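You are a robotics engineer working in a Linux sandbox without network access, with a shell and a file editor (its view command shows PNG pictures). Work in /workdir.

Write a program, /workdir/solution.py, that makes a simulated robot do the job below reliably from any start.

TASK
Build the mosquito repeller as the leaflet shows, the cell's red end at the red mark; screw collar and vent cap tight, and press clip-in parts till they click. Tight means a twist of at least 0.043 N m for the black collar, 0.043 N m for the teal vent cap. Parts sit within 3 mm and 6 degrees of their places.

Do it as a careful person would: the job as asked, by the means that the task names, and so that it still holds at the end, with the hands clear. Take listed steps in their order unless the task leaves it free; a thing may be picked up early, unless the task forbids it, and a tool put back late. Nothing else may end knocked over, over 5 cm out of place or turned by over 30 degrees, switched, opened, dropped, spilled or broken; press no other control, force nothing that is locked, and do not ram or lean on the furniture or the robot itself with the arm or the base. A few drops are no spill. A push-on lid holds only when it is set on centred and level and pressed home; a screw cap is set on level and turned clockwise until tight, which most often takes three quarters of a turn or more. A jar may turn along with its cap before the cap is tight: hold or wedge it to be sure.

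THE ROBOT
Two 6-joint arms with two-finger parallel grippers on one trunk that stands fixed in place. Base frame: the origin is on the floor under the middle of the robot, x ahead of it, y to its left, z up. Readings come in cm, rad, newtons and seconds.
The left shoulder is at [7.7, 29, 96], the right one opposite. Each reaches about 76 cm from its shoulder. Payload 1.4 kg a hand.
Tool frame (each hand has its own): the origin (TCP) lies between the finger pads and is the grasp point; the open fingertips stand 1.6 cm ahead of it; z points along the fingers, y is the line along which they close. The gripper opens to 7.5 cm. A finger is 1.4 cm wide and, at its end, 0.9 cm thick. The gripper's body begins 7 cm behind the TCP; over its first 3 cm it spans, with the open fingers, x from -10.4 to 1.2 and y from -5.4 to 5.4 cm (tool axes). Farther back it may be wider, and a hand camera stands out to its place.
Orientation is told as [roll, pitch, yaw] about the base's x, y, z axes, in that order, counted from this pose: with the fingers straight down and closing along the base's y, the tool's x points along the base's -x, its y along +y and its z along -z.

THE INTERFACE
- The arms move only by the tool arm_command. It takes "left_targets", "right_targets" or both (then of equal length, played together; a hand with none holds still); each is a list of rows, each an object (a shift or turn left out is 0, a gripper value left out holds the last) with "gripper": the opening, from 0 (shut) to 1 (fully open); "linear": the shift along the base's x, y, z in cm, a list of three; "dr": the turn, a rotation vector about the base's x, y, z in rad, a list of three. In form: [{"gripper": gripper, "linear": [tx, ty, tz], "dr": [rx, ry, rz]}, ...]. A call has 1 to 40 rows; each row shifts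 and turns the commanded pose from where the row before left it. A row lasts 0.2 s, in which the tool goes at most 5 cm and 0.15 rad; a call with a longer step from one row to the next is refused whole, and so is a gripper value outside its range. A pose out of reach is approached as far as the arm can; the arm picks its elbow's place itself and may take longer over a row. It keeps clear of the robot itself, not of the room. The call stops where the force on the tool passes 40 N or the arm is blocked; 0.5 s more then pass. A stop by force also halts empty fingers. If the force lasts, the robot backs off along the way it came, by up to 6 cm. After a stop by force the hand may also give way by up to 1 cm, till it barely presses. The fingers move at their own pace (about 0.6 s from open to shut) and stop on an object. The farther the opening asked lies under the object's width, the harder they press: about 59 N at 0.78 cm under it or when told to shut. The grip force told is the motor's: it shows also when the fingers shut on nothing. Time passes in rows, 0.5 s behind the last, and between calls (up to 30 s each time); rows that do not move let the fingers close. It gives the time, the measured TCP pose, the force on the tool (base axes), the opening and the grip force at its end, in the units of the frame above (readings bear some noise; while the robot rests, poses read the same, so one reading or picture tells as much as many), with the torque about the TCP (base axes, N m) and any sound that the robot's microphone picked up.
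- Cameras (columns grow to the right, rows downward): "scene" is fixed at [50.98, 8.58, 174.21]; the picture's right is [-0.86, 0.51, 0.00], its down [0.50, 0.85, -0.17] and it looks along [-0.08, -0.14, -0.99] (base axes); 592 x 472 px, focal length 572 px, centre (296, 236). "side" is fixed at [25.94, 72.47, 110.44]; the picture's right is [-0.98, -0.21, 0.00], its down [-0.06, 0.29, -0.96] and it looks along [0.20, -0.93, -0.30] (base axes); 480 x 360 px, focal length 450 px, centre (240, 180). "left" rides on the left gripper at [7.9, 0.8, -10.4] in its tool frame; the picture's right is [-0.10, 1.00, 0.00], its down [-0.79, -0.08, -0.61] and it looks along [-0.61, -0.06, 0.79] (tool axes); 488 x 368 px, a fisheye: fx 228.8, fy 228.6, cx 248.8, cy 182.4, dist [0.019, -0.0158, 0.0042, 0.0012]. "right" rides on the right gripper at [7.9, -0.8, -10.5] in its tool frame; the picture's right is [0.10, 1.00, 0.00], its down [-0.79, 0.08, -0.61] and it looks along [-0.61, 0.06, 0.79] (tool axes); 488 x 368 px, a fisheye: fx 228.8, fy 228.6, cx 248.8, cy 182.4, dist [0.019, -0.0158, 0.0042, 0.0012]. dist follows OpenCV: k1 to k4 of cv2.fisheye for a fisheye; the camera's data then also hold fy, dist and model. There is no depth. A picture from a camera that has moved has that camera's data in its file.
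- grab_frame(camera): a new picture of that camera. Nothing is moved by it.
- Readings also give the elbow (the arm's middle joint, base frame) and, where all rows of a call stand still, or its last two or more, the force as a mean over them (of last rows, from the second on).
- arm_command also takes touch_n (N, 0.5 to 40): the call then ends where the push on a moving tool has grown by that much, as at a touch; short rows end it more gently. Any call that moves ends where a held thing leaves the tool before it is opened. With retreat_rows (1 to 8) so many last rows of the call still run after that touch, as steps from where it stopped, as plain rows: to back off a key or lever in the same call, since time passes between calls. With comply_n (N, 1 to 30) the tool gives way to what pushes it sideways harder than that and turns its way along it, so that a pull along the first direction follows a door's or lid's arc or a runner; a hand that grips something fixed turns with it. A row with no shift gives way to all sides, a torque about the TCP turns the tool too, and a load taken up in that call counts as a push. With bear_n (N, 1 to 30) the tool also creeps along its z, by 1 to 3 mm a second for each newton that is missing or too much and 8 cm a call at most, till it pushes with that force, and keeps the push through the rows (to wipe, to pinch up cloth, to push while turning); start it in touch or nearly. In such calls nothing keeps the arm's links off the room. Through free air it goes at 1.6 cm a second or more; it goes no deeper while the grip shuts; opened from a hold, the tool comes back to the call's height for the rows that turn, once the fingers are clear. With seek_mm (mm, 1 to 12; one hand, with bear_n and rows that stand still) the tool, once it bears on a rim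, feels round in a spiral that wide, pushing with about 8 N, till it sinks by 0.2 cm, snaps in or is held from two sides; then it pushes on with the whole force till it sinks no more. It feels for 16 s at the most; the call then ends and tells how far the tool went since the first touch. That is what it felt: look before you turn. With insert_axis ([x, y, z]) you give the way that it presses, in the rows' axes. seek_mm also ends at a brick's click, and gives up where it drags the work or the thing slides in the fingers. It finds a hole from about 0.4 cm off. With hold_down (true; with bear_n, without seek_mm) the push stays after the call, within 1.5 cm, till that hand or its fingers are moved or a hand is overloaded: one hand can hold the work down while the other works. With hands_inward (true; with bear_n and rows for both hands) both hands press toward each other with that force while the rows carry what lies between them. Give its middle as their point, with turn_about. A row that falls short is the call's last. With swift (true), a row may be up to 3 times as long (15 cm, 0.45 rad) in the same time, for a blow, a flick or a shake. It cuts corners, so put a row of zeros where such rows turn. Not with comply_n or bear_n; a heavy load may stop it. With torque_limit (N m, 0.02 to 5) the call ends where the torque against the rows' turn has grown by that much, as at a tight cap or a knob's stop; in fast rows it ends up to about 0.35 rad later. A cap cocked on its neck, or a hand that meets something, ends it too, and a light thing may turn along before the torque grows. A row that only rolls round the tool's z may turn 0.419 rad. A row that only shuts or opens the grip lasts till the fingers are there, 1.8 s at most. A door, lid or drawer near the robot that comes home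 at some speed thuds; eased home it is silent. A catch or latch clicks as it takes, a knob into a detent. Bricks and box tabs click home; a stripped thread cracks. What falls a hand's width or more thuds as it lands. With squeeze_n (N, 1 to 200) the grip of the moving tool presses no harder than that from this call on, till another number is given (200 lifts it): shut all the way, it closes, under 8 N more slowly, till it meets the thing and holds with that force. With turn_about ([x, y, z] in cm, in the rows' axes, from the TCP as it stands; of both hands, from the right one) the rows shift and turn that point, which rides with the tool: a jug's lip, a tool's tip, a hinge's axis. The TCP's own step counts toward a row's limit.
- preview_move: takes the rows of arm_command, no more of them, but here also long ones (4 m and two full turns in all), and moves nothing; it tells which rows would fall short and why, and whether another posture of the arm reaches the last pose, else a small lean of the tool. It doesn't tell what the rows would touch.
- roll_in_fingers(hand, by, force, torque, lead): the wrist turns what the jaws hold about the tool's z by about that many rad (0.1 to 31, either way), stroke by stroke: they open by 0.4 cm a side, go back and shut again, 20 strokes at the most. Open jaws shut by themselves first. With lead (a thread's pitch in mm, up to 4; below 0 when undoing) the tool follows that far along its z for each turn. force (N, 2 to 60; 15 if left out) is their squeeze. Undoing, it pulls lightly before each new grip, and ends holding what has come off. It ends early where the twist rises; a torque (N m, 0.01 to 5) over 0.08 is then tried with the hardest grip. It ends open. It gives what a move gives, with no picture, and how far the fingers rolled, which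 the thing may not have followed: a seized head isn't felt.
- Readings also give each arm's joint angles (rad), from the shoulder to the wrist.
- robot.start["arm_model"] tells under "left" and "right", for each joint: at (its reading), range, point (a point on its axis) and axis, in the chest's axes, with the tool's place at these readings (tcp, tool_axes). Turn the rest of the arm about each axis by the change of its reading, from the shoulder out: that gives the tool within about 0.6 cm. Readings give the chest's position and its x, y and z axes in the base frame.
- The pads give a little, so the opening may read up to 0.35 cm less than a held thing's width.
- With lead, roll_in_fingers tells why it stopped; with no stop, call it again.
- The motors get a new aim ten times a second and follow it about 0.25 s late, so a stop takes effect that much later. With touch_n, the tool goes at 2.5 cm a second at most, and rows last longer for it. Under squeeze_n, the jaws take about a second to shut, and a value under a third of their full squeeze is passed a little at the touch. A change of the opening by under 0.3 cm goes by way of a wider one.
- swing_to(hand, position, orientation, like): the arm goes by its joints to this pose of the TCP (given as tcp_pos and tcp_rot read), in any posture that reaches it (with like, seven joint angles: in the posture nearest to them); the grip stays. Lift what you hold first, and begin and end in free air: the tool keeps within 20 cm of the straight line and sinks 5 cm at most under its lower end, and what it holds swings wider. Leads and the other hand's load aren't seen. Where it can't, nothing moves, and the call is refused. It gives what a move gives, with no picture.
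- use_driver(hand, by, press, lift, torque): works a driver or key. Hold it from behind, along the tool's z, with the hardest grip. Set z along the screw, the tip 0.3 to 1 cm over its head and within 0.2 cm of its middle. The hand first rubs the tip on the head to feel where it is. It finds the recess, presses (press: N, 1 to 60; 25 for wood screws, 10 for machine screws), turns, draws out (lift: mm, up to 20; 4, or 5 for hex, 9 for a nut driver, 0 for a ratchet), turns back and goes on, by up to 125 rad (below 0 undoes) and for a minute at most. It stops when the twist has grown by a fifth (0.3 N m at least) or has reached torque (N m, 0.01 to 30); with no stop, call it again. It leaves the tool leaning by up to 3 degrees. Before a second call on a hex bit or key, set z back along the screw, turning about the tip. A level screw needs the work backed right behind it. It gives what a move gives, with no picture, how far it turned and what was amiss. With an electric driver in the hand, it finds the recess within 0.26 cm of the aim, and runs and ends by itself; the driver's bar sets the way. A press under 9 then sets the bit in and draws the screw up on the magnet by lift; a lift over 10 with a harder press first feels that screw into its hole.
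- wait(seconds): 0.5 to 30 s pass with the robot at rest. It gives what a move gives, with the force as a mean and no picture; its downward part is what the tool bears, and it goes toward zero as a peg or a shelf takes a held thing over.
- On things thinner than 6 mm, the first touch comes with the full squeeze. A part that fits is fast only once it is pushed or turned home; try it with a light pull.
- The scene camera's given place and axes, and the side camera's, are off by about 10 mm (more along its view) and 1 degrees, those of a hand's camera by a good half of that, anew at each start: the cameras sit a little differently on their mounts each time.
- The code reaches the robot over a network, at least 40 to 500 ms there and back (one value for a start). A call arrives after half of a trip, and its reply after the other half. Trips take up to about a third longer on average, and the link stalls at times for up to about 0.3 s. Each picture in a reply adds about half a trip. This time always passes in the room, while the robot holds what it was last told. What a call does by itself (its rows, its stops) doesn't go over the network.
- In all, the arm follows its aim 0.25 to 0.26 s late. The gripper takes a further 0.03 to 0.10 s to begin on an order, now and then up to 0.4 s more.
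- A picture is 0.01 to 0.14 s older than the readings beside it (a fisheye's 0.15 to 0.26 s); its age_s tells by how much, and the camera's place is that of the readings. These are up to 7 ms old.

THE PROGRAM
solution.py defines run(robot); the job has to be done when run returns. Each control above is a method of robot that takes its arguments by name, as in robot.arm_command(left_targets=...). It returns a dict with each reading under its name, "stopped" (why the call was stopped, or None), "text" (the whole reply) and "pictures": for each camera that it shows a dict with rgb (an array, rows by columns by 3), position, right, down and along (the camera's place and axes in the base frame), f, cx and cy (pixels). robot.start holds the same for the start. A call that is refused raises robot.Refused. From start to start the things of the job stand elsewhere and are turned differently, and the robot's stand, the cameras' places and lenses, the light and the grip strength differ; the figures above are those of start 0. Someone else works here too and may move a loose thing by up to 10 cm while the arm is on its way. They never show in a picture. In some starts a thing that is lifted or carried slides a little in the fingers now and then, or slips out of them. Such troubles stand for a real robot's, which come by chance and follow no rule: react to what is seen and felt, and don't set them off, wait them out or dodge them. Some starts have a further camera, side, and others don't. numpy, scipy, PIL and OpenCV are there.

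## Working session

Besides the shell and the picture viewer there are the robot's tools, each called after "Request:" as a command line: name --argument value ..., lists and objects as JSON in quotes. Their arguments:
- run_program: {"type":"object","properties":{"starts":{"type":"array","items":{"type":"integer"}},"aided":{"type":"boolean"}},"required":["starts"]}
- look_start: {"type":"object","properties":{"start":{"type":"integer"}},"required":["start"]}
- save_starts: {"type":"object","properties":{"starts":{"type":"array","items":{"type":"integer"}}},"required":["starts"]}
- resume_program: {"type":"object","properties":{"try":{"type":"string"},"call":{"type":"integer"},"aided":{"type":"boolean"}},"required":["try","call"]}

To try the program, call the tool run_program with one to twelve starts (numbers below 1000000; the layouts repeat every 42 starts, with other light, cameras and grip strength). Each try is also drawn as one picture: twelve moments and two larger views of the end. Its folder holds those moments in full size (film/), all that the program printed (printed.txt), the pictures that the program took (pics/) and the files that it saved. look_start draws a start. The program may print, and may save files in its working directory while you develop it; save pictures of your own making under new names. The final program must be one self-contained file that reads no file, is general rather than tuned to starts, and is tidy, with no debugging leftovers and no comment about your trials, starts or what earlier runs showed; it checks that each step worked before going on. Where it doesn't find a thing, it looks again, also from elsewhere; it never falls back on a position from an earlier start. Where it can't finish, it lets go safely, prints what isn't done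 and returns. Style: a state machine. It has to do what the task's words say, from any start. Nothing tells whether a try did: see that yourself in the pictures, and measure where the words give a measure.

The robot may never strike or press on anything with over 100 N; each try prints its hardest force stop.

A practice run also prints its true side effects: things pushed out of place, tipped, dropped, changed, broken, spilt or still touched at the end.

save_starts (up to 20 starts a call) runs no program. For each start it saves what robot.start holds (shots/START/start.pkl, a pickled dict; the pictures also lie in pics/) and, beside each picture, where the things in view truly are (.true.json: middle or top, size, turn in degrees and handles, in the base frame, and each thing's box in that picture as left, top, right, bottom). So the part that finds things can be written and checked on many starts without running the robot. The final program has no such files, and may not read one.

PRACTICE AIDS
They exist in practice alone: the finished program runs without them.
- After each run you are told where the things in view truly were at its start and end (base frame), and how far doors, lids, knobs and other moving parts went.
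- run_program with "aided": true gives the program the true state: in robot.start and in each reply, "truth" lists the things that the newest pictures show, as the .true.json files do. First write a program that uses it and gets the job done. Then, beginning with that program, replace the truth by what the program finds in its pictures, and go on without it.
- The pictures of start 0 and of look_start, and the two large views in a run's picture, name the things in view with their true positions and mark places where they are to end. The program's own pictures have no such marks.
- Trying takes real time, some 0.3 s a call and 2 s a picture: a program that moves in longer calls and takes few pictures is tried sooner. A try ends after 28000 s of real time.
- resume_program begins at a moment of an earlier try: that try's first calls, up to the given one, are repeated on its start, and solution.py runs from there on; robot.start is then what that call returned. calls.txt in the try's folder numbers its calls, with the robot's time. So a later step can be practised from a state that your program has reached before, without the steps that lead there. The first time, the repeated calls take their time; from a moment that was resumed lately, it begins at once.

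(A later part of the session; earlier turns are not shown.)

```bash
cd /workdir; cat src/d_vision.py src/e_room.py src/g_parts.py
```

```text
# ---------------------------------------------------------------- fitting shapes to pictures

# For each colour: the mean of (log red/green, log blue/green, log brightness), taken relative
# to the pad, and the lower triangle of the root of its covariance.
COLOURS = np.array([
    (0.245, -0.582, 0.018, 0.030, -0.073, 0.062, -0.001, 0.020, 0.266),
    (-0.003, 0.003, -0.036, 0.016, -0.001, 0.015, 0.017, 0.035, 0.181),
    (0.078, -0.112, 0.295, 0.024, -0.023, 0.029, -0.040, 0.166, 0.288),
    (0.071, -0.110, -0.850, 0.059, -0.106, 0.063, 0.004, 0.130, 0.280),
    (-0.612, -0.092, -0.045, 0.130, -0.007, 0.027, 0.061, -0.013, 0.319),
    (-0.445, -0.407, -0.071, 0.070, 0.034, 0.029, -0.014, -0.029, 0.241),
    (-0.589, -0.744, -0.109, 0.138, 0.019, 0.077, -0.065, 0.119, 0.292),
    (0.879, -0.182, -0.171, 0.144, -0.031, 0.041, -0.020, 0.006, 0.244),
    (0.460, -0.720, -0.250, 0.070, -0.170, 0.117, 0.066, 0.010, 0.361),
    (0.522, -0.227, -0.188, 0.079, -0.054, 0.044, 0.135, -0.024, 0.353),
    (0.133, -0.218, -0.064, 0.028, -0.032, 0.031, 0.116, 0.007, 0.284)], np.float32)

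VIVID = (TEAL, GREEN, LIME, RED, AMBER, BROWN)
FOUND, SURE = 0.4, 0.75     # ratings of a fit


class Thing:
    """A shape with a pose and its covariance. A fitted part rides on its base; a level one rests flat."""

    snug = False        # it sits in its hollow in the pad

    def __init__(self, name, T, cov=None, base=None, shape=None, level=False):
        self.name, self.local, self.cov, self.base = name, T, cov, base
        self.shape, self.level = shape or SHAPES[name], level
        self.rating = self.lead = 0.0       # how well it fits the pictures, and by how much better than in another attitude

    @property
    def T(self):
        return self.local if self.base is None else self.base.T @ self.local

    @T.setter
    def T(self, T):
        self.local, self.base = T, None

    @property
    def middle(self):
        return apply(self.T, self.shape.middle)


class View:
    """A picture, with the camera's pose and the pixels that the hand itself covers."""

    def __init__(self, picture, T=None, cov=None):
        self.image = cv2.GaussianBlur(picture["rgb"].astype(np.float32), (0, 0), 0.6)
        self.focal = np.array([picture["f"], picture.get("fy", picture["f"])])
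        self.centre = np.array([picture["cx"], picture["cy"]]) - 0.5
        self.dist = picture["dist"] if picture.get("model") == "fisheye" else None
        u, _, v = np.linalg.svd(np.array([picture["right"], picture["down"], picture["along"]]).T)
        self.T, self.cov = pose(u @ v, picture["position"]) if T is None else T, cov
        self.free = np.pad(np.ones(np.array(self.image.shape[:2]) - 8, np.uint8), 4)
        if self.dist is not None:
            self.free *= cv2.circle(np.zeros_like(self.free), self.centre.astype(int), 238, 1, -1)
        self.white, self.sensitivity, self.maps = np.ones(3), None, {}

    @property
    def eye(self):
        return self.T[:3, 3]

    def moved(self, T):
        view = copy(self)
        view.T = T
        return view

    def project(self, X):
        return self.pixels((np.asarray(X, float) - self.eye) @ self.T[:3, :3])

    def pixels(self, X):
        if self.dist is None:
            return self.centre + self.focal * X[..., :2] / np.maximum(X[..., 2:], 1e-3)
        r = np.hypot(X[..., 0], X[..., 1]) + 1e-9
        angle = np.arctan2(r, X[..., 2])
        s, k = np.minimum(angle * angle, 2.5), self.dist
        angle *= 1 + s * (k[0] + s * (k[1] + s * (k[2] + s * k[3])))
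        return self.centre + self.focal * X[..., :2] * (angle / r)[..., None]

    def sample(self, uv, image=None):
        image = self.image if image is None else image
        flat = np.zeros((-(-uv.size // 1024) * 512 + 512, 2), np.float32)
        flat[:uv.size // 2] = uv.reshape(-1, 2)
        values = cv2.remap(image, flat.reshape(-1, 512, 2), None, cv2.INTER_LINEAR)
        return values.reshape(len(flat), -1)[:uv.size // 2].reshape(uv.shape[:-1] + image.shape[2:])

    def shows(self, uv):
        return self.free[self.cells(uv)] > 0

    def cells(self, uv):
        return tuple(np.clip(uv[..., k] + 0.5, 0, self.free.shape[1 - k] - 1).astype(np.intp) for k in (1, 0))

    def edginess(self, uv, tangent):
        """From -0.3 to 0.7: how clearly an edge runs through these pixels in these directions."""
        if "edges" not in self.maps:
            dx, dy = (cv2.Sobel(self.image, -1, k, 1 - k) / 8 for k in (1, 0))
            channels = []
            for angle in np.arange(6) * np.pi / 6:
                across, along = (((dy * np.cos(a) - dx * np.sin(a)) ** 2).mean(2) for a in np.float32([angle, angle + QUARTER]))
                strength = cv2.dilate(across / (across + 3 * along + 9), np.ones((2, 2)), anchor=(0, 0))
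                channels.append((255 * cv2.GaussianBlur(strength, (0, 0), 1.0)).astype(np.uint8))
            self.maps["edges"] = np.array(channels)
        channel = np.rint(np.arctan2(tangent[..., 1], tangent[..., 0]) * 6 / np.pi).astype(int) % 6
        at = self.cells(uv - 0.5)
        return (self.maps["edges"][(channel, *at)] / 255 - 0.3) * self.free[at]

    def likeness(self, uv, colours):
        """From -0.4 to 0.6: how much more these pixels look like their colours than like any other."""
        if "colours" not in self.maps:
            r, g, b = np.log(self.image * np.float32(75 / self.white) + 12).transpose(2, 0, 1) - np.float32(np.log(87))
            odds = []
            for m0, m1, m2, l00, l10, l11, l20, l21, l22 in COLOURS:
                u = (r - g - m0) / l00
                v = (b - g - m1 - l10 * u) / l11
                w = ((r + g + b) / 3 - m2 - l20 * u - l21 * v) / l22
                odds.append((1 + (u * u + v * v + w * w) / 4) ** -3.5 / (l00 * l11 * l22))
            rest = odds[WOOD] + odds[SLATE] + 0.05 * sum(odds[TEAL:BEIGE]) + 0.01 * odds[WHITE] + 0.03
            self.maps["colours"] = np.array([(255 * p / (p + rest)).astype(np.uint8) for p in odds])
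        at = self.cells(uv)
        return (self.maps["colours"][(colours, *at)] / 255 - 0.4) * self.free[at]

    def without(self, things, border=1):
        """The same view with these things blanked out."""
        view = copy(self)
        view.free = self.free.copy()
        for thing in things:
            X = apply(thing.T, np.vstack([thing.shape.edges[:, :3], thing.shape.corners]))
            X = X[unit(X - self.eye) @ self.T[:3, 2] > 0.2]
            if len(X) > 2:
                hull = cv2.convexHull(np.rint(self.project(X)).astype(np.int32))
                cv2.polylines(cv2.fillConvexPoly(view.free, hull, 0), [hull], True, 0, border)
        return view

    def unhidden(self, X, others):
        clear, rays = np.ones(len(X), bool), unit(X - self.eye)
        for other in others:
            to = other.middle - self.eye
            near = np.flatnonzero(clear & ((rays @ to) ** 2 > to @ to - other.shape.radius ** 2))
            if len(near):
                back = inverse(other.T)
                clear[near] = ~other.shape.hides(apply(back, X[near]), apply(back, self.eye))
        return clear

    def contour(self, thing, scene):
        """Visible edge points of a thing: in space, in the picture, their normals and kinds."""
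        T = thing.T
        eye = apply(inverse(T), self.eye)
        points, along, side, kind, rim, keep = thing.shape.outline(eye)
        X = apply(T, points)
        uv = self.project(X + 0.01 * np.stack([0 * X, along @ T[:3, :3].T, side @ T[:3, :3].T]))
        keep &= self.shows(uv[0])
        keep[keep] = ~thing.shape.hides((points + 0.04 * side * rim[:, None])[keep], eye)
        keep[keep] = self.unhidden(X[keep], [o for o in scene if o.name != thing.name])
        outer = keep & rim & (kind <= SIDE)
        outer[outer] = ~thing.shape.hides(2 * (points + 0.1 * side)[outer] - eye, eye)
        normal = unit(uv[1] - uv[0])[:, ::-1] * [1, -1]
        normal *= np.sign((normal * (uv[2] - uv[0])).sum(1))[:, None]
        return X[keep], uv[0, keep], normal[keep], np.where(outer, OUTLINE, kind)[keep]

    def find_edges(self, uv, normal, kind, reach, colour):
        """How far along each normal the picture's edge lies (px), and how distinct it is.

        The outline of a brightly coloured thing can't be an edge that has the same colour beyond it.
        """
        s = np.arange(-reach - 0.5, reach + 0.6, 0.5)
        line = uv[:, None] + s[:, None] * normal[:, None]
        tangent = normal[:, None, ::-1] * [1, -1]
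        colours = self.sample(np.stack([line - tangent, line, line + tangent])).mean(0)
        change = colours[:, 2:] - colours[:, :-2]
        light = change.mean(2)
        g = np.sqrt(light ** 2 + 1.5 * ((change - light[..., None]) ** 2).sum(2))
        signed = np.maximum([light, -light, 0.7 * (change[..., 0] - change[..., 2])], 0)
        g, s = np.choose(kind[:, None], [g, g, g, g, *signed, g]), s[1:-1]
        peak = (g[:, 1:-1] >= g[:, :-2]) & (g[:, 1:-1] > g[:, 2:])
        if colour in VIVID:
            beyond = self.likeness(line[:, 2:-2] + 2.5 * normal[:, None], colour)
            peak = peak * (1 - 1.5 * np.maximum(beyond, 0) * (kind == OUTLINE)[:, None])
        j = (peak * np.sqrt(g[:, 1:-1]) * np.exp(-0.5 * (s[1:-1] / (0.6 * reach)) ** 2)).argmax(1)
        i = np.arange(len(g))
        a, b, c = g[i, j], g[i, j + 1], g[i, j + 2]
        offset = s[j + 1] + 0.5 * np.clip(0.5 * (a - c) / np.minimum(a - 2 * b + c, -1e-6), -1, 1)
        return offset, peak[i, j] * b * b / (b * b + 16)

    def slope(self, X, normal):
        """Pixels along each normal for each cm that X moves."""
        uv = self.project(X + 0.01 * np.vstack([np.zeros(3), np.eye(3)])[:, None])
        return ((uv[1:] - uv[0]) * normal).sum(2).T / 0.01

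    def skin(self, thing, scene, masked=True):
        """Visible skin points of a thing: pixels, colours and the area of each (px)."""
        skin, eye = thing.shape.skin, apply(inverse(thing.T), self.eye)
        to = eye - skin[:, :3]
        facing = (skin[:, 3:6] * unit(to)).sum(1)
        X = apply(thing.T, skin[:, :3])
        uv = self.project(X)
        keep = (facing > 0.15) & (skin[:, 7] != UNKNOWN) & (self.shows(uv) | (not masked))
        keep[keep] = ~thing.shape.hides(skin[keep, :3] + 0.04 * skin[keep, 3:6], eye)
        keep[keep] = self.unhidden(X[keep], [o for o in scene if o.name != thing.name])
        area = skin[:, 6] * facing * self.focal.prod() / (to * to).sum(1)
        return uv[keep], skin[keep, 7].astype(int), area[keep]


def best_nudge(view, things, scene, centre, cov):
    """The motion of some things about a centre, as likely as cov tells, that best lays their edges on the picture's."""
    contours = [view.contour(thing, scene) for thing in things]
    colours = [np.where(kind == OUTLINE, thing.shape.colour, UNKNOWN) for thing, (*_, kind) in zip(things, contours)]
    X, uv, normal, _, colours = (np.concatenate(column) for column in (*zip(*contours), colours))
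    X, uv, normal, colours = (column[::1 + len(X) // 250] for column in (X, uv, normal, colours))
    vivid = np.isin(colours, VIVID)
    slopes, root = np.stack([view.slope(X, axis) for axis in np.eye(2)], 1), np.linalg.cholesky(cov)
    J = np.concatenate([slopes, cross((X - centre)[:, None], slopes)], 2) @ root
    rng, best = np.random.default_rng(0), np.zeros((1, 6))
    for scale in (1.4, 0.6, 0.25):
        tries = np.vstack([best, best[rng.integers(len(best), size=700)] + scale * rng.normal(size=(700, 6))])
        at = uv + np.moveaxis(J @ tries.T, 2, 0)
        inside, outside = (view.likeness(at[:, vivid] + d * normal[vivid], colours[vivid]) for d in (-2, 2))
        score = view.edginess(at, normal[:, ::-1] * [1, -1]).sum(1) + 0.6 * (inside - outside).sum(1)
        best = tries[np.argsort(0.1 * (tries ** 2).sum(1) - score)[:20]]
    return root @ best[0]


def adjust(views, things, free, scene, reaches, starts=()):
    """Moves the free views and things until the things' edges lie on those in the pictures.

    Their covariances serve as priors and are updated. Returns, for each thing, how many
    of its edge points were matched and how many were in view.
    """
    slots = {id(m): np.arange(6) + 6 * k for k, m in enumerate(free)}
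    priors = [(m.T, np.linalg.inv(m.cov)) for m in free]
    for m, T in zip(free, starts):
        m.T = T
    for reach in reaches:
        H, b = np.zeros((6 * len(free),) * 2), np.zeros(6 * len(free))
        for m, (T, information) in zip(free, priors):
            H[np.ix_(*[slots[id(m)]] * 2)], b[slots[id(m)]] = information, information @ gap(T, m.T)
        matches = {thing.name: np.zeros(2) for thing in things}
        for view, thing in product(views, things):
            X, uv, normal, kind = view.contour(thing, scene)
            if len(X) < 3:
                continue
            offset, weight = view.find_edges(uv, normal, kind, reach, thing.shape.colour)
            matches[thing.name] += (weight * np.exp(-offset ** 2)).sum(), len(X)
            movers = [(m, sign) for m, sign in ((thing.base or thing, 1), (view, -1)) if id(m) in slots]
            if movers:
                slope = view.slope(X, normal)
                J = np.hstack([sign * np.c_[slope, cross(X - m.T[:3, 3], slope)] for m, sign in movers])
                weight /= (1 + (offset / (0.25 * reach)) ** 2) * (0.25 * reach) ** 2
                at = np.concatenate([slots[id(m)] for m, _ in movers])
                H[np.ix_(at, at)] += J.T @ (J * weight[:, None])
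                b[at] += J.T @ (weight * offset)
        cov = np.linalg.inv(H) if free else None
        for m in free:
            m.T, m.cov = nudged(m.T, cov[slots[id(m)]] @ b), cov[np.ix_(*[slots[id(m)]] * 2)]
    return matches


# ---------------------------------------------------------------- room for the hands

def finger_side(z):
    """A finger's least x and its thickness, at z in the tool frame."""
    return (np.interp(z, [-5.2, -4.6, -3.7, -2.5, 0.1, 1.6], [-10, -8, -6, -4.5, -1.8, -0.6]),
            np.interp(z, [-7, -4.9, -1.2, 1.6], [2.6, 2.2, 0.9, 0.9]))


def hand_points(least, most):
    """Points that the fingers' ends sweep between two openings, and points on the rest of the hand (tool frame)."""
    def level(z, xs, ys):
        back, thick = finger_side(z)
        return product(np.linspace(back, 0.6, xs), np.outer([-1, 1], np.linspace(least / 2, most / 2 + thick, ys)).flat, [z])

    ends = [point for z, xs in ((1.6, 3), (0.8, 3), (-0.4, 3), (-1.6, 4), (-2.7, 5)) for point in level(z, xs, 3)]
    rest = [*(point for z in (-3.7, -4.5, -5.2) for point in level(z, 4, 2)),
            *product(np.linspace(-10.4, 1.2, 6), np.linspace(-5.4, 5.4, 6), [-7]),
            *product([-10.4, 1.2], np.linspace(-5.4, 5.4, 5), [-10]),
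            *[(x, y, z) for x, z in ((3, -10.6), (5.5, -10.6), (8, -10.2), (10.3, -10.6)) for y in (-2, 0, 2)],
            *product([-9, 0], [-4, 0, 4], [-13, -16, -19, -22, -25])]
    return np.array(ends), np.array(rest)


class Relief:
    """Height maps of the table and what stands on it, grown by a fine and a coarse margin."""

    CELL, ORIGIN, SIZE = 0.125, np.array([5.0, -70.0]), (640, 1120)

    def __init__(self, things, blanket=0.0):
        top = np.full(self.SIZE, TABLE + blanket, np.float32)
        x, y = (self.ORIGIN[k] + self.CELL * np.arange(self.SIZE[k]) for k in range(2))
        for thing in things:
            if thing.name == "pad":
                ahead, aside = x - thing.middle[0], y - thing.middle[1]
                leaflet = np.outer(np.clip((ahead - 12) * 1.45, 0, 28), np.abs(aside - 9.5) < 22.5)
                top = np.maximum(top, (TABLE + leaflet).astype(np.float32))
            for hull in thing.shape.hulls if thing.name != "leaflet" else ():
                X = apply(thing.T, hull)
                outline = cv2.convexHull(((X[:, :2] - self.ORIGIN) / self.CELL * 16).astype(np.int32)[:, ::-1])
                inside = cv2.fillConvexPoly(np.zeros(self.SIZE, np.uint8), outline, 1, shift=4) > 0
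                top[inside] = np.maximum(top[inside], X[:, 2].max())
        self.exact = top
        self.fine, self.coarse = (cv2.dilate(top, cv2.getStructuringElement(cv2.MORPH_ELLIPSE, (n, n))) for n in (5, 19))

    def height(self, X, top):
        i = np.clip(np.rint((X[..., :2] - self.ORIGIN) / self.CELL).astype(int), 0, np.array(self.SIZE) - 1)
        return top[i[..., 0], i[..., 1]]

    def above(self, T, points, top):
        X = points @ np.swapaxes(T[..., :3, :3], -1, -2) + T[..., None, :3, 3]
        return (X[..., 2] - self.height(X, top)).min(-1)

    def close_room(self, T, least, most, tight=False):
        """Room under the fingers at work; the hand's body must keep a wider berth."""
        fingers, body = hand_points(least, most)
        return np.minimum(self.above(T, fingers, self.exact if tight else self.fine), self.above(T, body, self.coarse) - 0.3)

    def wide_room(self, T, opening, load=()):
        """Room under the hand and its load when under way."""
        return self.above(T, np.vstack([*hand_points(opening, opening), np.reshape(load, (-1, 3))]), self.coarse)


# ---------------------------------------------------------------- the parts

UPRIGHT, LYING, INVERTED = about(1, [0, QUARTER, np.pi])
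ROUND_RESTS = (UPRIGHT, LYING, INVERTED)
PLUG_RESTS = (*ROUND_RESTS, about(1, 1.16))
BOX_RESTS = (*ROUND_RESTS, about(0, QUARTER))
LOOSE, CLIP, SCREW = range(3)


@dataclass
class Part:
    title: str
    rests: tuple                # the attitudes in which it can lie on a flat surface, the usual one first
    turns: int = 0              # in how many turns about its z it fits; 0 for any
    hollow: tuple = None        # the middle of its hollow in the pad, and how deep it sits there
    widths: tuple = ()          # between the fingers, closing along its y and its x; one if it is round
    band: tuple = ()            # where along its z it can be gripped: from, best, to
    carrier: str = None         # the part that it is fitted to
    seat: np.ndarray = None     # its pose in the carrier's frame when it is home
    ledges: tuple = ()          # the heights above home at which it can catch on a rim, the highest first
    play: tuple = (0.05, 0.05)  # how far off it can be, along the carrier's x and y, and still go in
    throat: float = 0.3         # how far below such a rim it must get to be surely in
    spare: float = 0.0          # how far above home the fingers may have to let go
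    fixing: int = LOOSE
    thread: float = 0.0         # how far it turns from the start of its thread until it is tight
    straddle: float = 0.0       # how far the fingertips open to press on its top


PARTS = {
    "foot": Part("heater foot", (UPRIGHT,), turns=1),
    "shell": Part("heater shell", BOX_RESTS, turns=2, widths=(5.0, 5.6), band=(1.0, 4.8, 6.7),
                  carrier="foot", seat=pose(t=(SOCKET_X, 0, FOOT_TOP)), ledges=(2.1, 0.78), fixing=CLIP, straddle=5.5),
    "cap": Part("vent cap", ROUND_RESTS, widths=(4.88,), band=(0.1, 1.2, 2.3),
                carrier="shell", seat=pose(t=(0, 0, SHELL_TOP)), ledges=(0.57,), fixing=SCREW, thread=3 * np.pi),
    "cover": Part("cell cover", (*ROUND_RESTS, about(1, 0.45)), turns=2, hollow=(-5.5, -11, 0.55),
                  widths=(np.inf, 2.7), band=(0.55, 1.25, 1.9),
                  carrier="foot", seat=pose(t=(BAY_X, 0, FOOT_TOP - 0.55)), ledges=(0.55,), fixing=CLIP),
    "refill": Part("refill", BOX_RESTS, turns=2, widths=(3.0, 3.6), band=(0.5, 2.8, 3.9),
                   carrier="foot", seat=pose(t=(SOCKET_X, 0, 2.0)), ledges=(1.2,)),
    "cell": Part("heater cell", (LYING, UPRIGHT, INVERTED), hollow=(6, -11, 0.2), widths=(1.8,), band=(0, 3.2, 6.4),
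                 carrier="foot", seat=pose(about(0, -QUARTER), (BAY_X, -3.2, 2.4)), ledges=(0.9,), play=(0.3, 0.055), spare=0.4),
    "ring": Part("heating ring", (UPRIGHT, about(0, 0.3), LYING, INVERTED), turns=2, hollow=(0, 1.8, 0.42),
                 widths=(2.84,), band=(0.45, 1.6, 2.2),
                 carrier="shell", seat=pose(t=(0, 0, 6.41)), ledges=(1.66, 0.42), fixing=CLIP, straddle=1.1),
    "collar": Part("collar", ROUND_RESTS, widths=(2.58,), band=(0.1, 1.2, 2.15),
                   carrier="refill", seat=pose(t=(0, 0, 4.28)), ledges=(1.92, 1.12), fixing=SCREW, thread=4 * np.pi),
    "button": Part("button cap", PLUG_RESTS, hollow=(-7.5, 1.8, 0.6), widths=(1.72,), band=(0.62, 1.1, 1.6),
                   carrier="foot", seat=pose(t=(LAMP_X, -2, FOOT_TOP - 0.62)), ledges=(0.62,), fixing=CLIP),
    "lens": Part("lamp lens", PLUG_RESTS, hollow=(-7.5, -4.5, 0.6), widths=(1.22,), band=(0.62, 1.1, 1.6),
                 carrier="foot", seat=pose(t=(LAMP_X, 2, FOOT_TOP - 0.62)), ledges=(0.62,), fixing=CLIP),
    "holder": Part("wick holder", PLUG_RESTS, hollow=(-7.5, 9.8, 0.6), widths=(1.66,), band=(0.6, 1.0, 1.4),
                   carrier="refill", seat=pose(t=(0, 0, 4.8)), ledges=(0.6,), fixing=CLIP),
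    "wick": Part("wick", (UPRIGHT, LYING), hollow=(7.2, -4.5, 1.2), widths=(0.7,), band=(0, 7.4, 8.5),
                 carrier="refill", seat=pose(t=(0, 0, 0.4)), ledges=(6.1,), play=(0.1, 0.1), throat=0.6),
}
STEPS = ("cell", "cover", "lens", "button", "refill", "holder", "collar", "wick", "shell", "ring", "cap")
HOLLOWS = np.array([np.add(PARTS[name].hollow[:2], offset) for name, offsets in (
    ("cover", np.outer([-3.9, 3.9], EY[:2])), ("cell", np.outer([-2.7, -1, 1, 2.7], EX[:2])), ("ring", np.outer([-1, 1], EY[:2])),
    ("button", [0]), ("lens", [0]), ("holder", [0]), ("wick", [0])) for offset in offsets])
```

```bash
cd /workdir; cat src/f_hand.py src/h_find.py
```

```text
# ---------------------------------------------------------------- a hand with its camera

FINGER_OUTLINE = np.array([(-5.638, 0.261, -4.361), (-1.791, 0.013, 0.064), (-0.542, 0.036, 1.6), (0.547, 0.036, 1.6),
                           (0.547, 0.312, 1.6), (0.634, 0.744, -1.195), (0.749, 2.163, -4.886), (0.769, 2.31, -5.54)])
FINGER_OUTWARD = [-EY, -EY, EZ - EY, EZ, EY, EY, EY]
BODY_ROW = 262
ROUGH, FINE = (12, 9, 7, 5, 4, 3, 2, 2), (6, 4, 3, 2, 2)


def finger_outlines(opening):
    return [((FINGER_OUTLINE + [0, opening / 2, 0]) * [1, side, 1], np.array([1, side, 1])) for side in (-1, 1)]


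def pad_evidence(view, cameras, margin):
    """How well the pad's rim, bluer inside than out, fits these camera poses (in the pad's frame)."""
    blue = np.log((view.image[..., 2] + 5) / (view.image[..., 0] + 5))
    rim = np.array([(s, t)[::k] for s in (-1, 1) for t in np.linspace(-0.92, 0.92, 12) for k in (-1, 1)])
    outward = np.trunc(rim)
    facing = ((cameras[:, None, :2, 3] - rim * PAD_HALF) * outward).sum(2) > 0
    uv = []
    for d, z in ((-margin, PAD_TOP), (margin, np.where(facing, 0, PAD_TOP)[..., None])):
        X = np.c_[rim * PAD_HALF + d * outward, [0] * len(rim)] + z * EZ
        uv.append(view.pixels((X - cameras[:, None, :3, 3]) @ cameras[:, :3, :3]))
    contrast = np.clip(view.sample(uv[0], blue) - view.sample(uv[1], blue) - 0.3, -0.3, 0.6)
    return (contrast * view.shows(uv[0]) * view.shows(uv[1])).sum(1)


def likely_cameras(view, pad):
    """Camera poses from which the pad looks as it does, by a search that narrows step by step."""
    rng, root = np.random.default_rng(0), np.linalg.cholesky(view.cov)
    best = np.zeros((1, 6))
    for scale, margin in ((1.3, 1.6), (0.6, 1.1), (0.35, 0.7), (0.2, 0.45), (0.1, 0.3), (0.05, 0.25)):
        tries = np.vstack([best, best[rng.integers(len(best), size=2000)] + scale * rng.normal(size=(2000, 6))])
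        d = tries @ root.T
        cameras = pose(Rotation.from_rotvec(d[:, 3:]).as_matrix() @ view.T[:3, :3], view.eye + d[:, :3])
        order = np.argsort(0.05 * (tries ** 2).sum(1) - pad_evidence(view, inverse(pad.T) @ cameras, margin))
        best = tries[order[:30]]
    return cameras[order[:30:6]]


def table_grid(low, high, step):
    x, y = np.meshgrid(*(np.arange(a, b + 1e-6, step) for a, b in zip(low, high)), indexing="ij")
    return np.stack([x, y, TABLE + 0 * x], -1)


class Hand(Arm):
    """An arm that knows where its camera is and finds its way over the table."""

    def __init__(self, robot, name, sounds):
        super().__init__(robot, name, sounds)
        self.held, self.taken, self.touch, self.knocked = None, None, None, False
        self.span, self.opening = 0.0, self.OPEN
        self.white, self.whites = np.ones(3), []
        picture = robot.start["pictures"][name]
        self.mount = inverse(self.chain.forward(self.u)) @ View(picture).T
        self.fit_mount(picture)

    def fit_mount(self, picture):
        """Finds the camera's true place on the hand from the outline of the fingers."""
        shape = Shape(BLACK, 0.25)
        for outline, mirror in finger_outlines(self.width):
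            for a, b, outward in zip(outline, outline[1:], FINGER_OUTWARD):
                facing = unit(self.mount[:3, 3] - a)
                shape.line(a, b, facing, facing, outward * mirror, DARK)
        fingers, told, best = Thing("fingers", np.eye(4), shape=shape), View(picture, self.mount), 0
        told.free[BODY_ROW:] = 0
        for shift in product((-0.7, 0, 0.7), repeat=3):
            view = told.moved(shifted(told.T, shift))
            view.cov = spread(*[0.6] * 3, *[0.005] * 3)
            matched = adjust([view], [fingers], [view], [], ROUGH)["fingers"][0]
            if matched > best:
                best, self.mount = matched, view.T

    def view_of(self, picture):
        view = View(picture, self.mount)
        for outline, _ in finger_outlines(self.width):
            polygon = np.rint(view.project(outline)).astype(np.int32)
            polygon = np.vstack([polygon, [(polygon[-1, 0], 368), (polygon[0, 0], 368)]])
            cv2.polylines(cv2.fillPoly(view.free, [polygon], 0), [polygon], True, 0, 5)
        view.free[BODY_ROW:, 60:-60] = 0
        view.T, view.white = self.tool @ self.mount, self.white
        view.sensitivity = self.cal.sensitivity(self.u, view.eye - self.cal.x[15:18])
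        view.cov = view.sensitivity @ self.cal.P @ view.sensitivity.T + spread(*[0.01] * 3, *[0.0005] * 3)
        return view

    def snap(self):
        """A view taken with the arm at rest."""
        self.read(self.robot.wait(seconds=0.5))
        return self.view_of(self.robot.grab_frame(camera=self.name)["pictures"][self.name])

    def locate(self, view, landmarks, scene):
        """Fits the view to the pad and other landmarks; False if they don't look as expected."""
        expected = view.T

        def fit(start):
            trial = view.moved(expected)
            return *sum(adjust([trial], landmarks, [trial], scene, FINE, [start]).values()), trial

        searched = nudged(expected, -best_nudge(view, landmarks, scene, view.eye, view.cov + spread(*[0.15] * 3, 0, 0, 0)))
        fits = [fit(expected), fit(searched)]
        if all(matched < 0.45 * seen for matched, seen, _ in fits) or np.trace(view.cov[3:, 3:]) > 0.02 ** 2:
            fits += map(fit, likely_cameras(view, landmarks[0]))
        matched, seen, best = max(fits, key=lambda f: f[0] - 0.3 * f[1])
        change = gap(best.T, expected)
        if matched < max(12, 0.35 * seen) or change @ np.linalg.solve(view.cov, change) > 60:
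            return False
        view.T = best.T
        return True

    def take(self, name, T):
        """Notes a part between the fingers, at pose T in the tool frame."""
        self.held, self.taken, self.touch, self.knocked, self.span = Thing(name, T), T, None, False, self.width

    @property
    def emptied(self):
        return self.width < 0.75 * self.span - 0.1

    def check_grip(self, view, scene):
        """Fits the held part to a view, in the tool frame.

        A small part's size is a poor cue to its distance; a point at which it has touched something is a good one.
        """
        if self.emptied:
            raise Trouble(f"the {PARTS[self.held.name].title} has slipped out of the fingers")
        name, radius, own = self.held.name, self.held.shape.radius, view.moved(self.mount)
        scene = [Thing(thing.name, inverse(self.tool) @ thing.T) for thing in scene if thing.base or thing.name == "foot"]

        def fit(start, touch=None, search=False):
            anchor, depth = (EZ, min(0.12, 0.05 * radius ** 2)) if touch is None else (touch, 0.01)
            ray, pivot = unit(anchor - own.eye), lever(start[:3, 3] - anchor)
            cov = spread(0.01, 0.04, 0.01, 0.002, 0.06 if radius < 1.5 or self.knocked else 0.012, 0.002)
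            for direction, sigma in ((cross(ray, EY), 0.1 + 0.04 * radius * search), (ray, depth)):
                cov[:3, :3] += sigma ** 2 * np.outer(direction, direction)
            trial = Thing(name, start, pivot @ cov @ pivot.T)
            starts = [nudged(start, best_nudge(own, [trial], scene, start[:3, 3], trial.cov))] if search else []
            adjust([own], [trial], [trial], scene, FINE[search:], starts)
            trial.rating = rating(trial, [own], scene)
            return trial

        plain, searched = (fit(self.taken, self.touch, search) for search in (False, True))
        self.held = searched if searched.rating > plain.rating + 0.05 else plain
        if self.held.rating < SURE:
            swings = (0, -QUARTER, QUARTER, np.pi) if radius < 3 and self.held.rating < 0.5 else (0,)
            slid = max((fit(self.slid_pose(own, swing)) for swing in swings), key=lambda trial: trial.rating)
            if slid.rating > max(self.held.rating + 0.2, FOUND):
                self.held, self.taken, self.touch = slid, slid.T, None

    def slid_pose(self, own, swing):
        """The held part's pose if it has slid down between the fingers, or swung in them by about this much."""
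        down, search = unit(-self.tool[2, :3] * [1, 0, 1]), Search(self.held.name, [own], [])
        middle, R = apply(self.taken, self.held.shape.middle), about(1, swing)
        start = pose(R, middle - R @ middle) @ self.taken

        def poses(p):
            R = about(1, p[:, 2])
            return pose(R, EZ - R @ EZ + np.outer(p[:, 0], down) + np.outer(p[:, 1], cross(down, EY))) @ start

        sigma = np.array([0.25 * self.held.shape.radius, 0.04, 0.2])
        return search.climb(poses, np.zeros(3), sigma, [(300, 1), (150, 1), (80, 1), (50, 1)])[1]

    def touched(self, point, rise):
        """A touch has shown that a point of the held part stands this much higher than it seemed to the camera."""
        ray = point - self.mount[:3, 3]
        shift = ray * rise / (self.tool[2, :3] @ ray)
        self.taken = self.held.T = shifted(self.held.T, shift)
        self.touch = point + shift

    @property
    def load_points(self):
        if not self.held:
            return ()
        shape = self.held.shape
        return apply(self.held.T, np.vstack([shape.corners, shape.skin[::1 + len(shape.skin) // 150, :3]]))

    def line_to(self, T, start=None, step=1.5):
        """Joint waypoints along a straight line."""
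        start = self.tool if start is None else start
        d = gap(T, start)
        n = int(max(norm(d[:3]) / step, norm(d[3:]) / 0.08)) + 1
        return [self.cal.joints_for(nudged(start, d * k / n)) for k in range(1, n + 1)]

    def clear_above(self, T, relief, opening):
        """The lowest pose straight above T from which the hand can travel."""
        poses = shifted(np.tile(T, (29, 1, 1)), np.outer(np.arange(29) / 2, EZ))
        poses = poses[:max(1, np.argmin(np.r_[self.cal.solve(poses)[1] > 0.01, False]))]
        return poses[np.argmax(np.r_[relief.wide_room(poses[:-1], opening, self.load_points) > 1.2, True])]

    def slide(self, T, step=1.0, **options):
        self.follow(self.line_to(T, step=step), **options)

    def travel(self, T, relief, opening=None):
        """Goes up, over everything on the way, and straight down to T."""
        opening = self.opening if opening is None else opening
        widest = self.width if self.held else max(opening, self.width)
        leave, arrive = self.clear_above(self.tool, relief, self.width), self.clear_above(T, relief, widest)
        a, b = self.cal.joints_for(leave), self.cal.joints_for(arrive)
        least = min(1.0, *relief.wide_room(np.array([leave, arrive]), widest, self.load_points)) - 0.3
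        s, ways = np.linspace(0, 1, 61)[:, None], []
        share, (error_a, error_b) = np.clip(s * 1.4 - 0.2, 0, 1), (self.cal.terms(u) @ self.cal.x for u in (a, b))
        for lift, elbow in product(np.arange(0, 0.7, 0.06), (0, 0.5, 1)):
            arch = np.minimum(1, 4 * np.minimum(s, 1 - s)) * lift * np.array([0, -1, elbow, 0.5 * (elbow < 1), 0, 0])
            path = np.clip(a + (b - a) * share + arch, self.chain.low, self.chain.high)
            tools = shifted(self.chain.forward(path + error_a + (error_b - error_a) * share), self.cal.x[15:18])
            ways.append((relief.wide_room(tools, widest, self.load_points).min(), path))
            if ways[-1][0] > least:
                break
        room, path = max(ways, key=lambda way: way[0])
        if room < min(least, 0) - 0.5:
            raise Trouble(f"there is no free way for the {self.name} hand")
        length = np.r_[0, np.cumsum(np.abs(np.diff(path, axis=0) / [0.08, 0.08, 0.1, 0.1, 0.1, 0.13]).max(1) + 1e-6)]
        marks = length[-1] * (1 - (1 - np.linspace(0, 1, int(1.3 * length[-1]) + 2)[1:]) ** 1.3)
        path = np.array([np.interp(marks, length, column) for column in path.T]).T
        if norm(gap(leave, self.tool)) > 0.1:
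            self.slide(leave, 1.5)
        self.opening = opening
        descent = self.line_to(T, arrive, 1.0) if norm(gap(T, arrive)) > 0.1 else []
        if not self.held and least < 0.5 and abs(opening - self.width) > 0.3 and len(path) > 2:
            self.follow(path[:len(path) // 3])
            path = path[len(path) // 3:]
        self.follow([*path, *[b] * bool(descent), *descent], None if self.held else opening)

    def vantage(self, point, distance, relief, bearing=0.0, slant=0.45):
        """A tool pose from which the camera sees the point well, from about this side."""
        away = point - self.chain.base
        bearings, slants, distances = (g.ravel() for g in np.meshgrid(
            np.arange(-1.6, 1.61, 0.2), np.arange(0.15, 1.2, 0.1), distance * np.array([1, 1.15, 1.35, 1.6, 2])))
        turn = about(2, np.arctan2(away[1], away[0]) + bearings)
        ahead = np.arctan2(-self.mount[0, 2], self.mount[2, 2])
        R = turn @ about(1, ahead - slants - 0.3) @ DOWN
        eye = point - distances[:, None] * (turn @ about(1, -slants) @ -EZ)
        T = pose(R, eye - R @ self.mount[:3, 3])
        cost = np.abs(bearings - bearing) + 2 * np.abs(slants - slant) + 3 * (distances / distance - 1)
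        sight = point + (eye - point)[:, None] * np.linspace(0.2, 1, 12)[:, None]
        cost += 5 * (relief.height(sight, relief.exact) > sight[..., 2]).any(1)
        cost += 100 * ((self.cal.solve(T)[1] < 0.06) | (relief.wide_room(T, self.OPEN, self.load_points) < 1.3))
        return T[cost.argmin()], cost.min()

    def park(self, relief):
        u = np.array([0.55 * np.sign(self.chain.base[1]), 0.15, 0.15, -0.3, 0, 0])
        if np.abs(u - self.u).max() > 0.1:
            self.travel(self.cal.true_pose(u), relief)

    def open_to(self, opening):
        self.held, self.opening = None, min(opening, self.OPEN)
        self.grip(self.opening)


# ---------------------------------------------------------------- finding parts

RESTING = spread(0.3, 0.3, 0.01, 0.002, 0.002, 0.2)
LEANING = spread(0.3, 0.3, 0.3, 0.2, 0.2, 0.2)


def over(platform, X, inset=0.0):
    """Which points lie over the pad or the foot."""
    return (np.abs((X[..., :2] - platform.T[:2, 3]) @ platform.T[:2, :2]) < platform.shape.corners[:, :2].max(0) - inset).all(-1)


def laid(shape, R, middle, level):
    """Poses with attitudes R, the shape's middle over given points and its lowest point at a level."""
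    T = pose(R, middle - R @ shape.middle)
    T[..., 2, 3] = level - (R[..., 2, :] @ shape.corners.T).min(-1)
    return T


def trust(view, X):
    return np.minimum(1.0, (22 / norm(X - view.eye, axis=-1)) ** 2)


class Search:
    """Looks for one part in some views: colour tells where, and edges tell exactly how it lies.

    The part may lie on the table or on a platform: the pad, or the foot with what is fitted to it.
    """

    def __init__(self, name, views, scene, platform=None):
        self.name, self.shape, self.part = name, SHAPES[name], PARTS[name]
        self.scene = [thing for thing in scene if thing.name != name]
        self.platform, self.on_foot = platform, platform and platform.name == "foot"
        self.top = FOOT_TOP if self.on_foot else PAD_TOP
        parts = [thing for thing in self.scene if thing.name in PARTS
                 and (platform not in (thing, thing.base) or not self.on_foot or thing.shape.colour == self.shape.colour)]
        leaflet = [thing for thing in scene if thing.name == "leaflet"]
        self.all = [(view, blanked, blanked.without(leaflet)) for view in views for blanked in [view.without(parts)]]
        self.near = self.all
        skin = self.shape.skin[self.shape.skin[:, 7] != UNKNOWN]
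        self.skin = skin[np.random.default_rng(0).permutation(len(skin))[:100]]

    def peaks(self, grid, count):
        """Where on the table the views agree that there is something of the part's colour."""
        level = np.where(over(self.platform, grid), self.top, 0)
        size = np.sort(np.ptp(self.shape.corners, axis=0))
        score = -1
        for height in (0.5 * size[0], min(2, 0.7 * np.ptp(self.shape.corners[:, 2]))):
            X = grid + (level + height)[..., None] * EZ
            votes, voters = 0, 0.2
            for _, _, view in self.all:
                uv, weight = view.project(X), trust(view, X)
                votes, voters = votes + weight * view.likeness(uv, self.shape.colour), voters + weight * view.shows(uv)
            score = np.maximum(score, votes / voters)
        score, peaks = cv2.GaussianBlur(score, (0, 0), 0.25 * size[1] / (grid[1, 0, 0] - grid[0, 0, 0])), []
        while len(peaks) < count and score.max() > (0 if peaks else -0.2):
            peaks.append(grid.reshape(-1, 3)[score.argmax()])
            score[norm(grid - peaks[-1], axis=-1) < self.shape.radius + 0.5] = -1
        return peaks

    def focus(self, point):
        order = np.argsort([norm(view.eye - point) + 99 * ~view.shows(view.project(point + 2 * EZ)) for _, view, _ in self.all])
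        self.near = [self.all[k] for k in order[:4]]

    def scores(self, poses, edges=1.0):
        """For many poses: how well skin colours and edges fit, on average over the views."""
        turn, shift = np.swapaxes(poses[:, :3, :3], 1, 2), poses[:, None, :3, 3]
        X, normals = self.skin[:, :3] @ turn + shift, self.skin[:, 3:6] @ turn
        total = weights = 0
        for _, view, coloured in self.near:
            facing = np.maximum(normals @ unit(view.eye - X[0].mean(0)), 0)
            score = 4 * (coloured.likeness(view.project(X), self.skin[:, 7].astype(int)) * facing) @ self.skin[:, 6] / self.skin[:, 6].sum()
            if edges:
                eyes = ((view.eye - shift) @ poses[:, :3, :3])[:, 0]
                points, along, _, _, _, shown = self.shape.outline(eyes, 1 + len(self.shape.edges) // 110)
                uv = view.project(points @ turn + shift)
                tangent = view.project((points + 0.05 * along) @ turn + shift) - uv
                score += 2 * edges * (view.edginess(uv, tangent) * shown).mean(1)
            total, weights = total + trust(view, X[0, 0]) * score, weights + trust(view, X[0, 0])
        return total / weights

    def climb(self, poses, starts, sigma, plan):
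        """A random search that narrows down; plan gives, for each round, tries and the weight of edges."""
        rng, best = np.random.default_rng(0), np.atleast_2d(starts)
        for k, (count, edges) in enumerate(plan):
            tries = np.vstack([best, best[rng.integers(len(best), size=count)] + rng.normal(size=(count, len(sigma))) * sigma * 0.6 ** k])
            scores = self.scores(poses(tries), edges)
            best = tries[np.argsort(-scores)[:max(3, count // 12)]]
        return scores.max(), poses(best)[0]

    def resting(self, rest, point, level, near):
        def poses(p):
            return laid(self.shape, about(2, p[:, 2]) @ rest, np.c_[p[:, :2], 0 * p[:, 0]], level)
        plain = self.part.turns == 0 and abs(rest[2, 2]) > 0.99
        starts = np.c_[np.tile(point[:2], (24, 1)), np.arange(24) * np.pi / 12]
        plan = [(40, 0), (30, 0), (20, 1)] if plain else [(240, 0), (120, 0), (80, 1), (50, 1), (40, 1)]
        return self.climb(poses, starts, np.array([near, near, 0.3]), plan)

    def guesses(self, peak):
        """Poses around a peak that fit: (score, pose, covariance, how odd it would be)."""
        near = 0.3 + 0.15 * self.shape.radius
        levels = [TABLE] * int(~over(self.platform, peak, 2 * near)) + [TABLE + self.top] * int(over(self.platform, peak, -2 * near))
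        found = [(*self.resting(rest, peak, level, near), RESTING, 0.06 * (k > 0) + 0.06 * (rest[2, 2] < -0.9))
                 for (k, rest), level in product(enumerate(self.part.rests), levels)]
        found.sort(key=lambda guess: guess[3] - guess[0])
        found = found[:3]
        by_rim = over(self.platform, peak, -self.shape.radius - 1) and not over(self.platform, peak, self.shape.radius)
        if self.on_foot or by_rim and self.name != "foot":
            def poses(p):
                R = Rotation.from_rotvec(p[:, 3:]).as_matrix()
                return pose(R, p[:, :3] - R @ self.shape.middle)
            for T in (found[0][1], laid(self.shape, self.part.rests[0], peak, TABLE + self.top - 0.8)):
                start = np.r_[apply(T, self.shape.middle), rotation_vector(T[:3, :3])]
                plan = [(300, 0), (200, 0), (120, 1), (80, 1), (60, 1)]
                found.append((*self.climb(poses, start, np.array([0.4] * 3 + [0.4, 0.4, 0.6]), plan), LEANING, 0.12))
        best = max(guess[0] for guess in found)
        return [(like, cov, odd + 0.06 * (cov is LEANING and like[2, 2] < -0.3))
                for score, T, cov, odd in found if score > best - 0.2 for like in self.lookalikes(T, cov is LEANING)]

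    def lookalikes(self, T, leaning):
        """Poses that fill nearly the same space."""
        turns = about(2, {"shell": [0, QUARTER], "refill": [0, QUARTER], "foot": [0, np.pi]}.get(self.name, [0]))
        if self.name != "cover" and (leaning or abs(T[2, 2]) < 0.2):
            turns = [*turns, *(INVERTED @ turns)]
        return [T @ pose(turn, self.shape.middle - turn @ self.shape.middle) for turn in turns]

    def trial(self, T, cov, odd):
        thing, views = Thing(self.name, T, cov, level=cov is not LEANING), [view for view, _, _ in self.near]
        edges = refine(thing, views, self.scene)
        return thing, edges, colour_match(thing, [view for _, _, view in self.near], self.scene), odd

    def rated(self, trials):
        """The trials' things with their ratings, best first."""
        most_edges, most_area = (max(1, *(trial[k][1] for trial in trials)) for k in (1, 2))
        for thing, edges, colour, odd in trials:
            thing.rating = 1.3 * (edges[0] - 0.35 * edges[1]) / most_edges + colour[0] / most_area - odd
        return sorted((trial[0] for trial in trials), key=lambda thing: -thing.rating)

    def run(self, grid):
        """Candidates over a grid of table points, best first."""
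        found = []
        if self.part.hollow and not self.on_foot:
            hollow = self.platform.T[:3, 3] + [*self.part.hollow[:2], 0]
            if norm(grid - hollow, axis=-1).min() < 1:
                self.focus(hollow)
                T = self.resting(self.part.rests[0], hollow, TABLE + PAD_TOP - self.part.hollow[2], 0.03)[1]
                found = self.rated([self.trial(T, spread(0.05, 0.05, 0.01, 0.005, 0.005, 0.2), -0.15)])
                found[0].snug = True
        for peak in self.peaks(grid, 3):
            if max((thing.rating for thing in found), default=0) > 0.7:
                break
            self.focus(peak)
            found += self.rated([self.trial(*guess) for guess in self.guesses(peak)])
        return sorted(found, key=lambda thing: -thing.rating)


def colour_match(thing, views, scene):
    """The summed likeness of a thing's visible skin, and that skin's area (px)."""
    skins = [(view, *view.skin(thing, scene)) for view in views]
    return np.sum([(view.likeness(uv, colours) @ area, area.sum()) for view, uv, colours, area in skins], 0)


def turned_to_tabs(ring, views):
    """The ring's pose with its x through the two silver tabs, which are bluer than the rest."""
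    turns = about(2, np.arange(72) * np.pi / 72)
    X = apply(ring.T, np.array([(r, y, 2.2) for r in (-1.15, -0.9, 0.9, 1.15) for y in (-0.08, 0.08)]) @ turns.transpose(0, 2, 1))
    score = np.zeros(len(turns))
    for view in views:
        if unit(view.eye - ring.middle) @ ring.T[:3, 2] > 0.3:
            uv = view.project(X)
            blue = view.sample(uv) @ [-1, 0, 1] / (view.sample(uv).sum(-1) + 10)
            shown = view.shows(uv)
            score += trust(view, ring.middle) ** 2 * ((blue - np.median(blue[shown]) if shown.any() else 0 * blue) * shown).sum(1)
    return ring.T @ pose(turns[score.argmax()])


def refine(thing, views, scene, reaches=(4, 3, 2, 2)):
    """Fits one thing to views that stay as they are."""
    if thing.name == "ring":
        prior = thing.cov
        adjust(views, [thing], [thing], scene, reaches[:2])
        thing.T, thing.cov = turned_to_tabs(thing, views), prior
    return adjust(views, [thing], [thing], scene, reaches)[thing.name]


def rating(thing, views, scene):
    """How well a thing fits the views as it stands: about 1 if it is there, below 0 if not."""
    matched, seen = adjust(views, [thing], [], scene, [2])[thing.name]
    likeness, area = colour_match(thing, views, scene)
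    return 1.3 * (matched - 0.35 * seen) / max(seen, 1) + likeness / max(area, 1)
```

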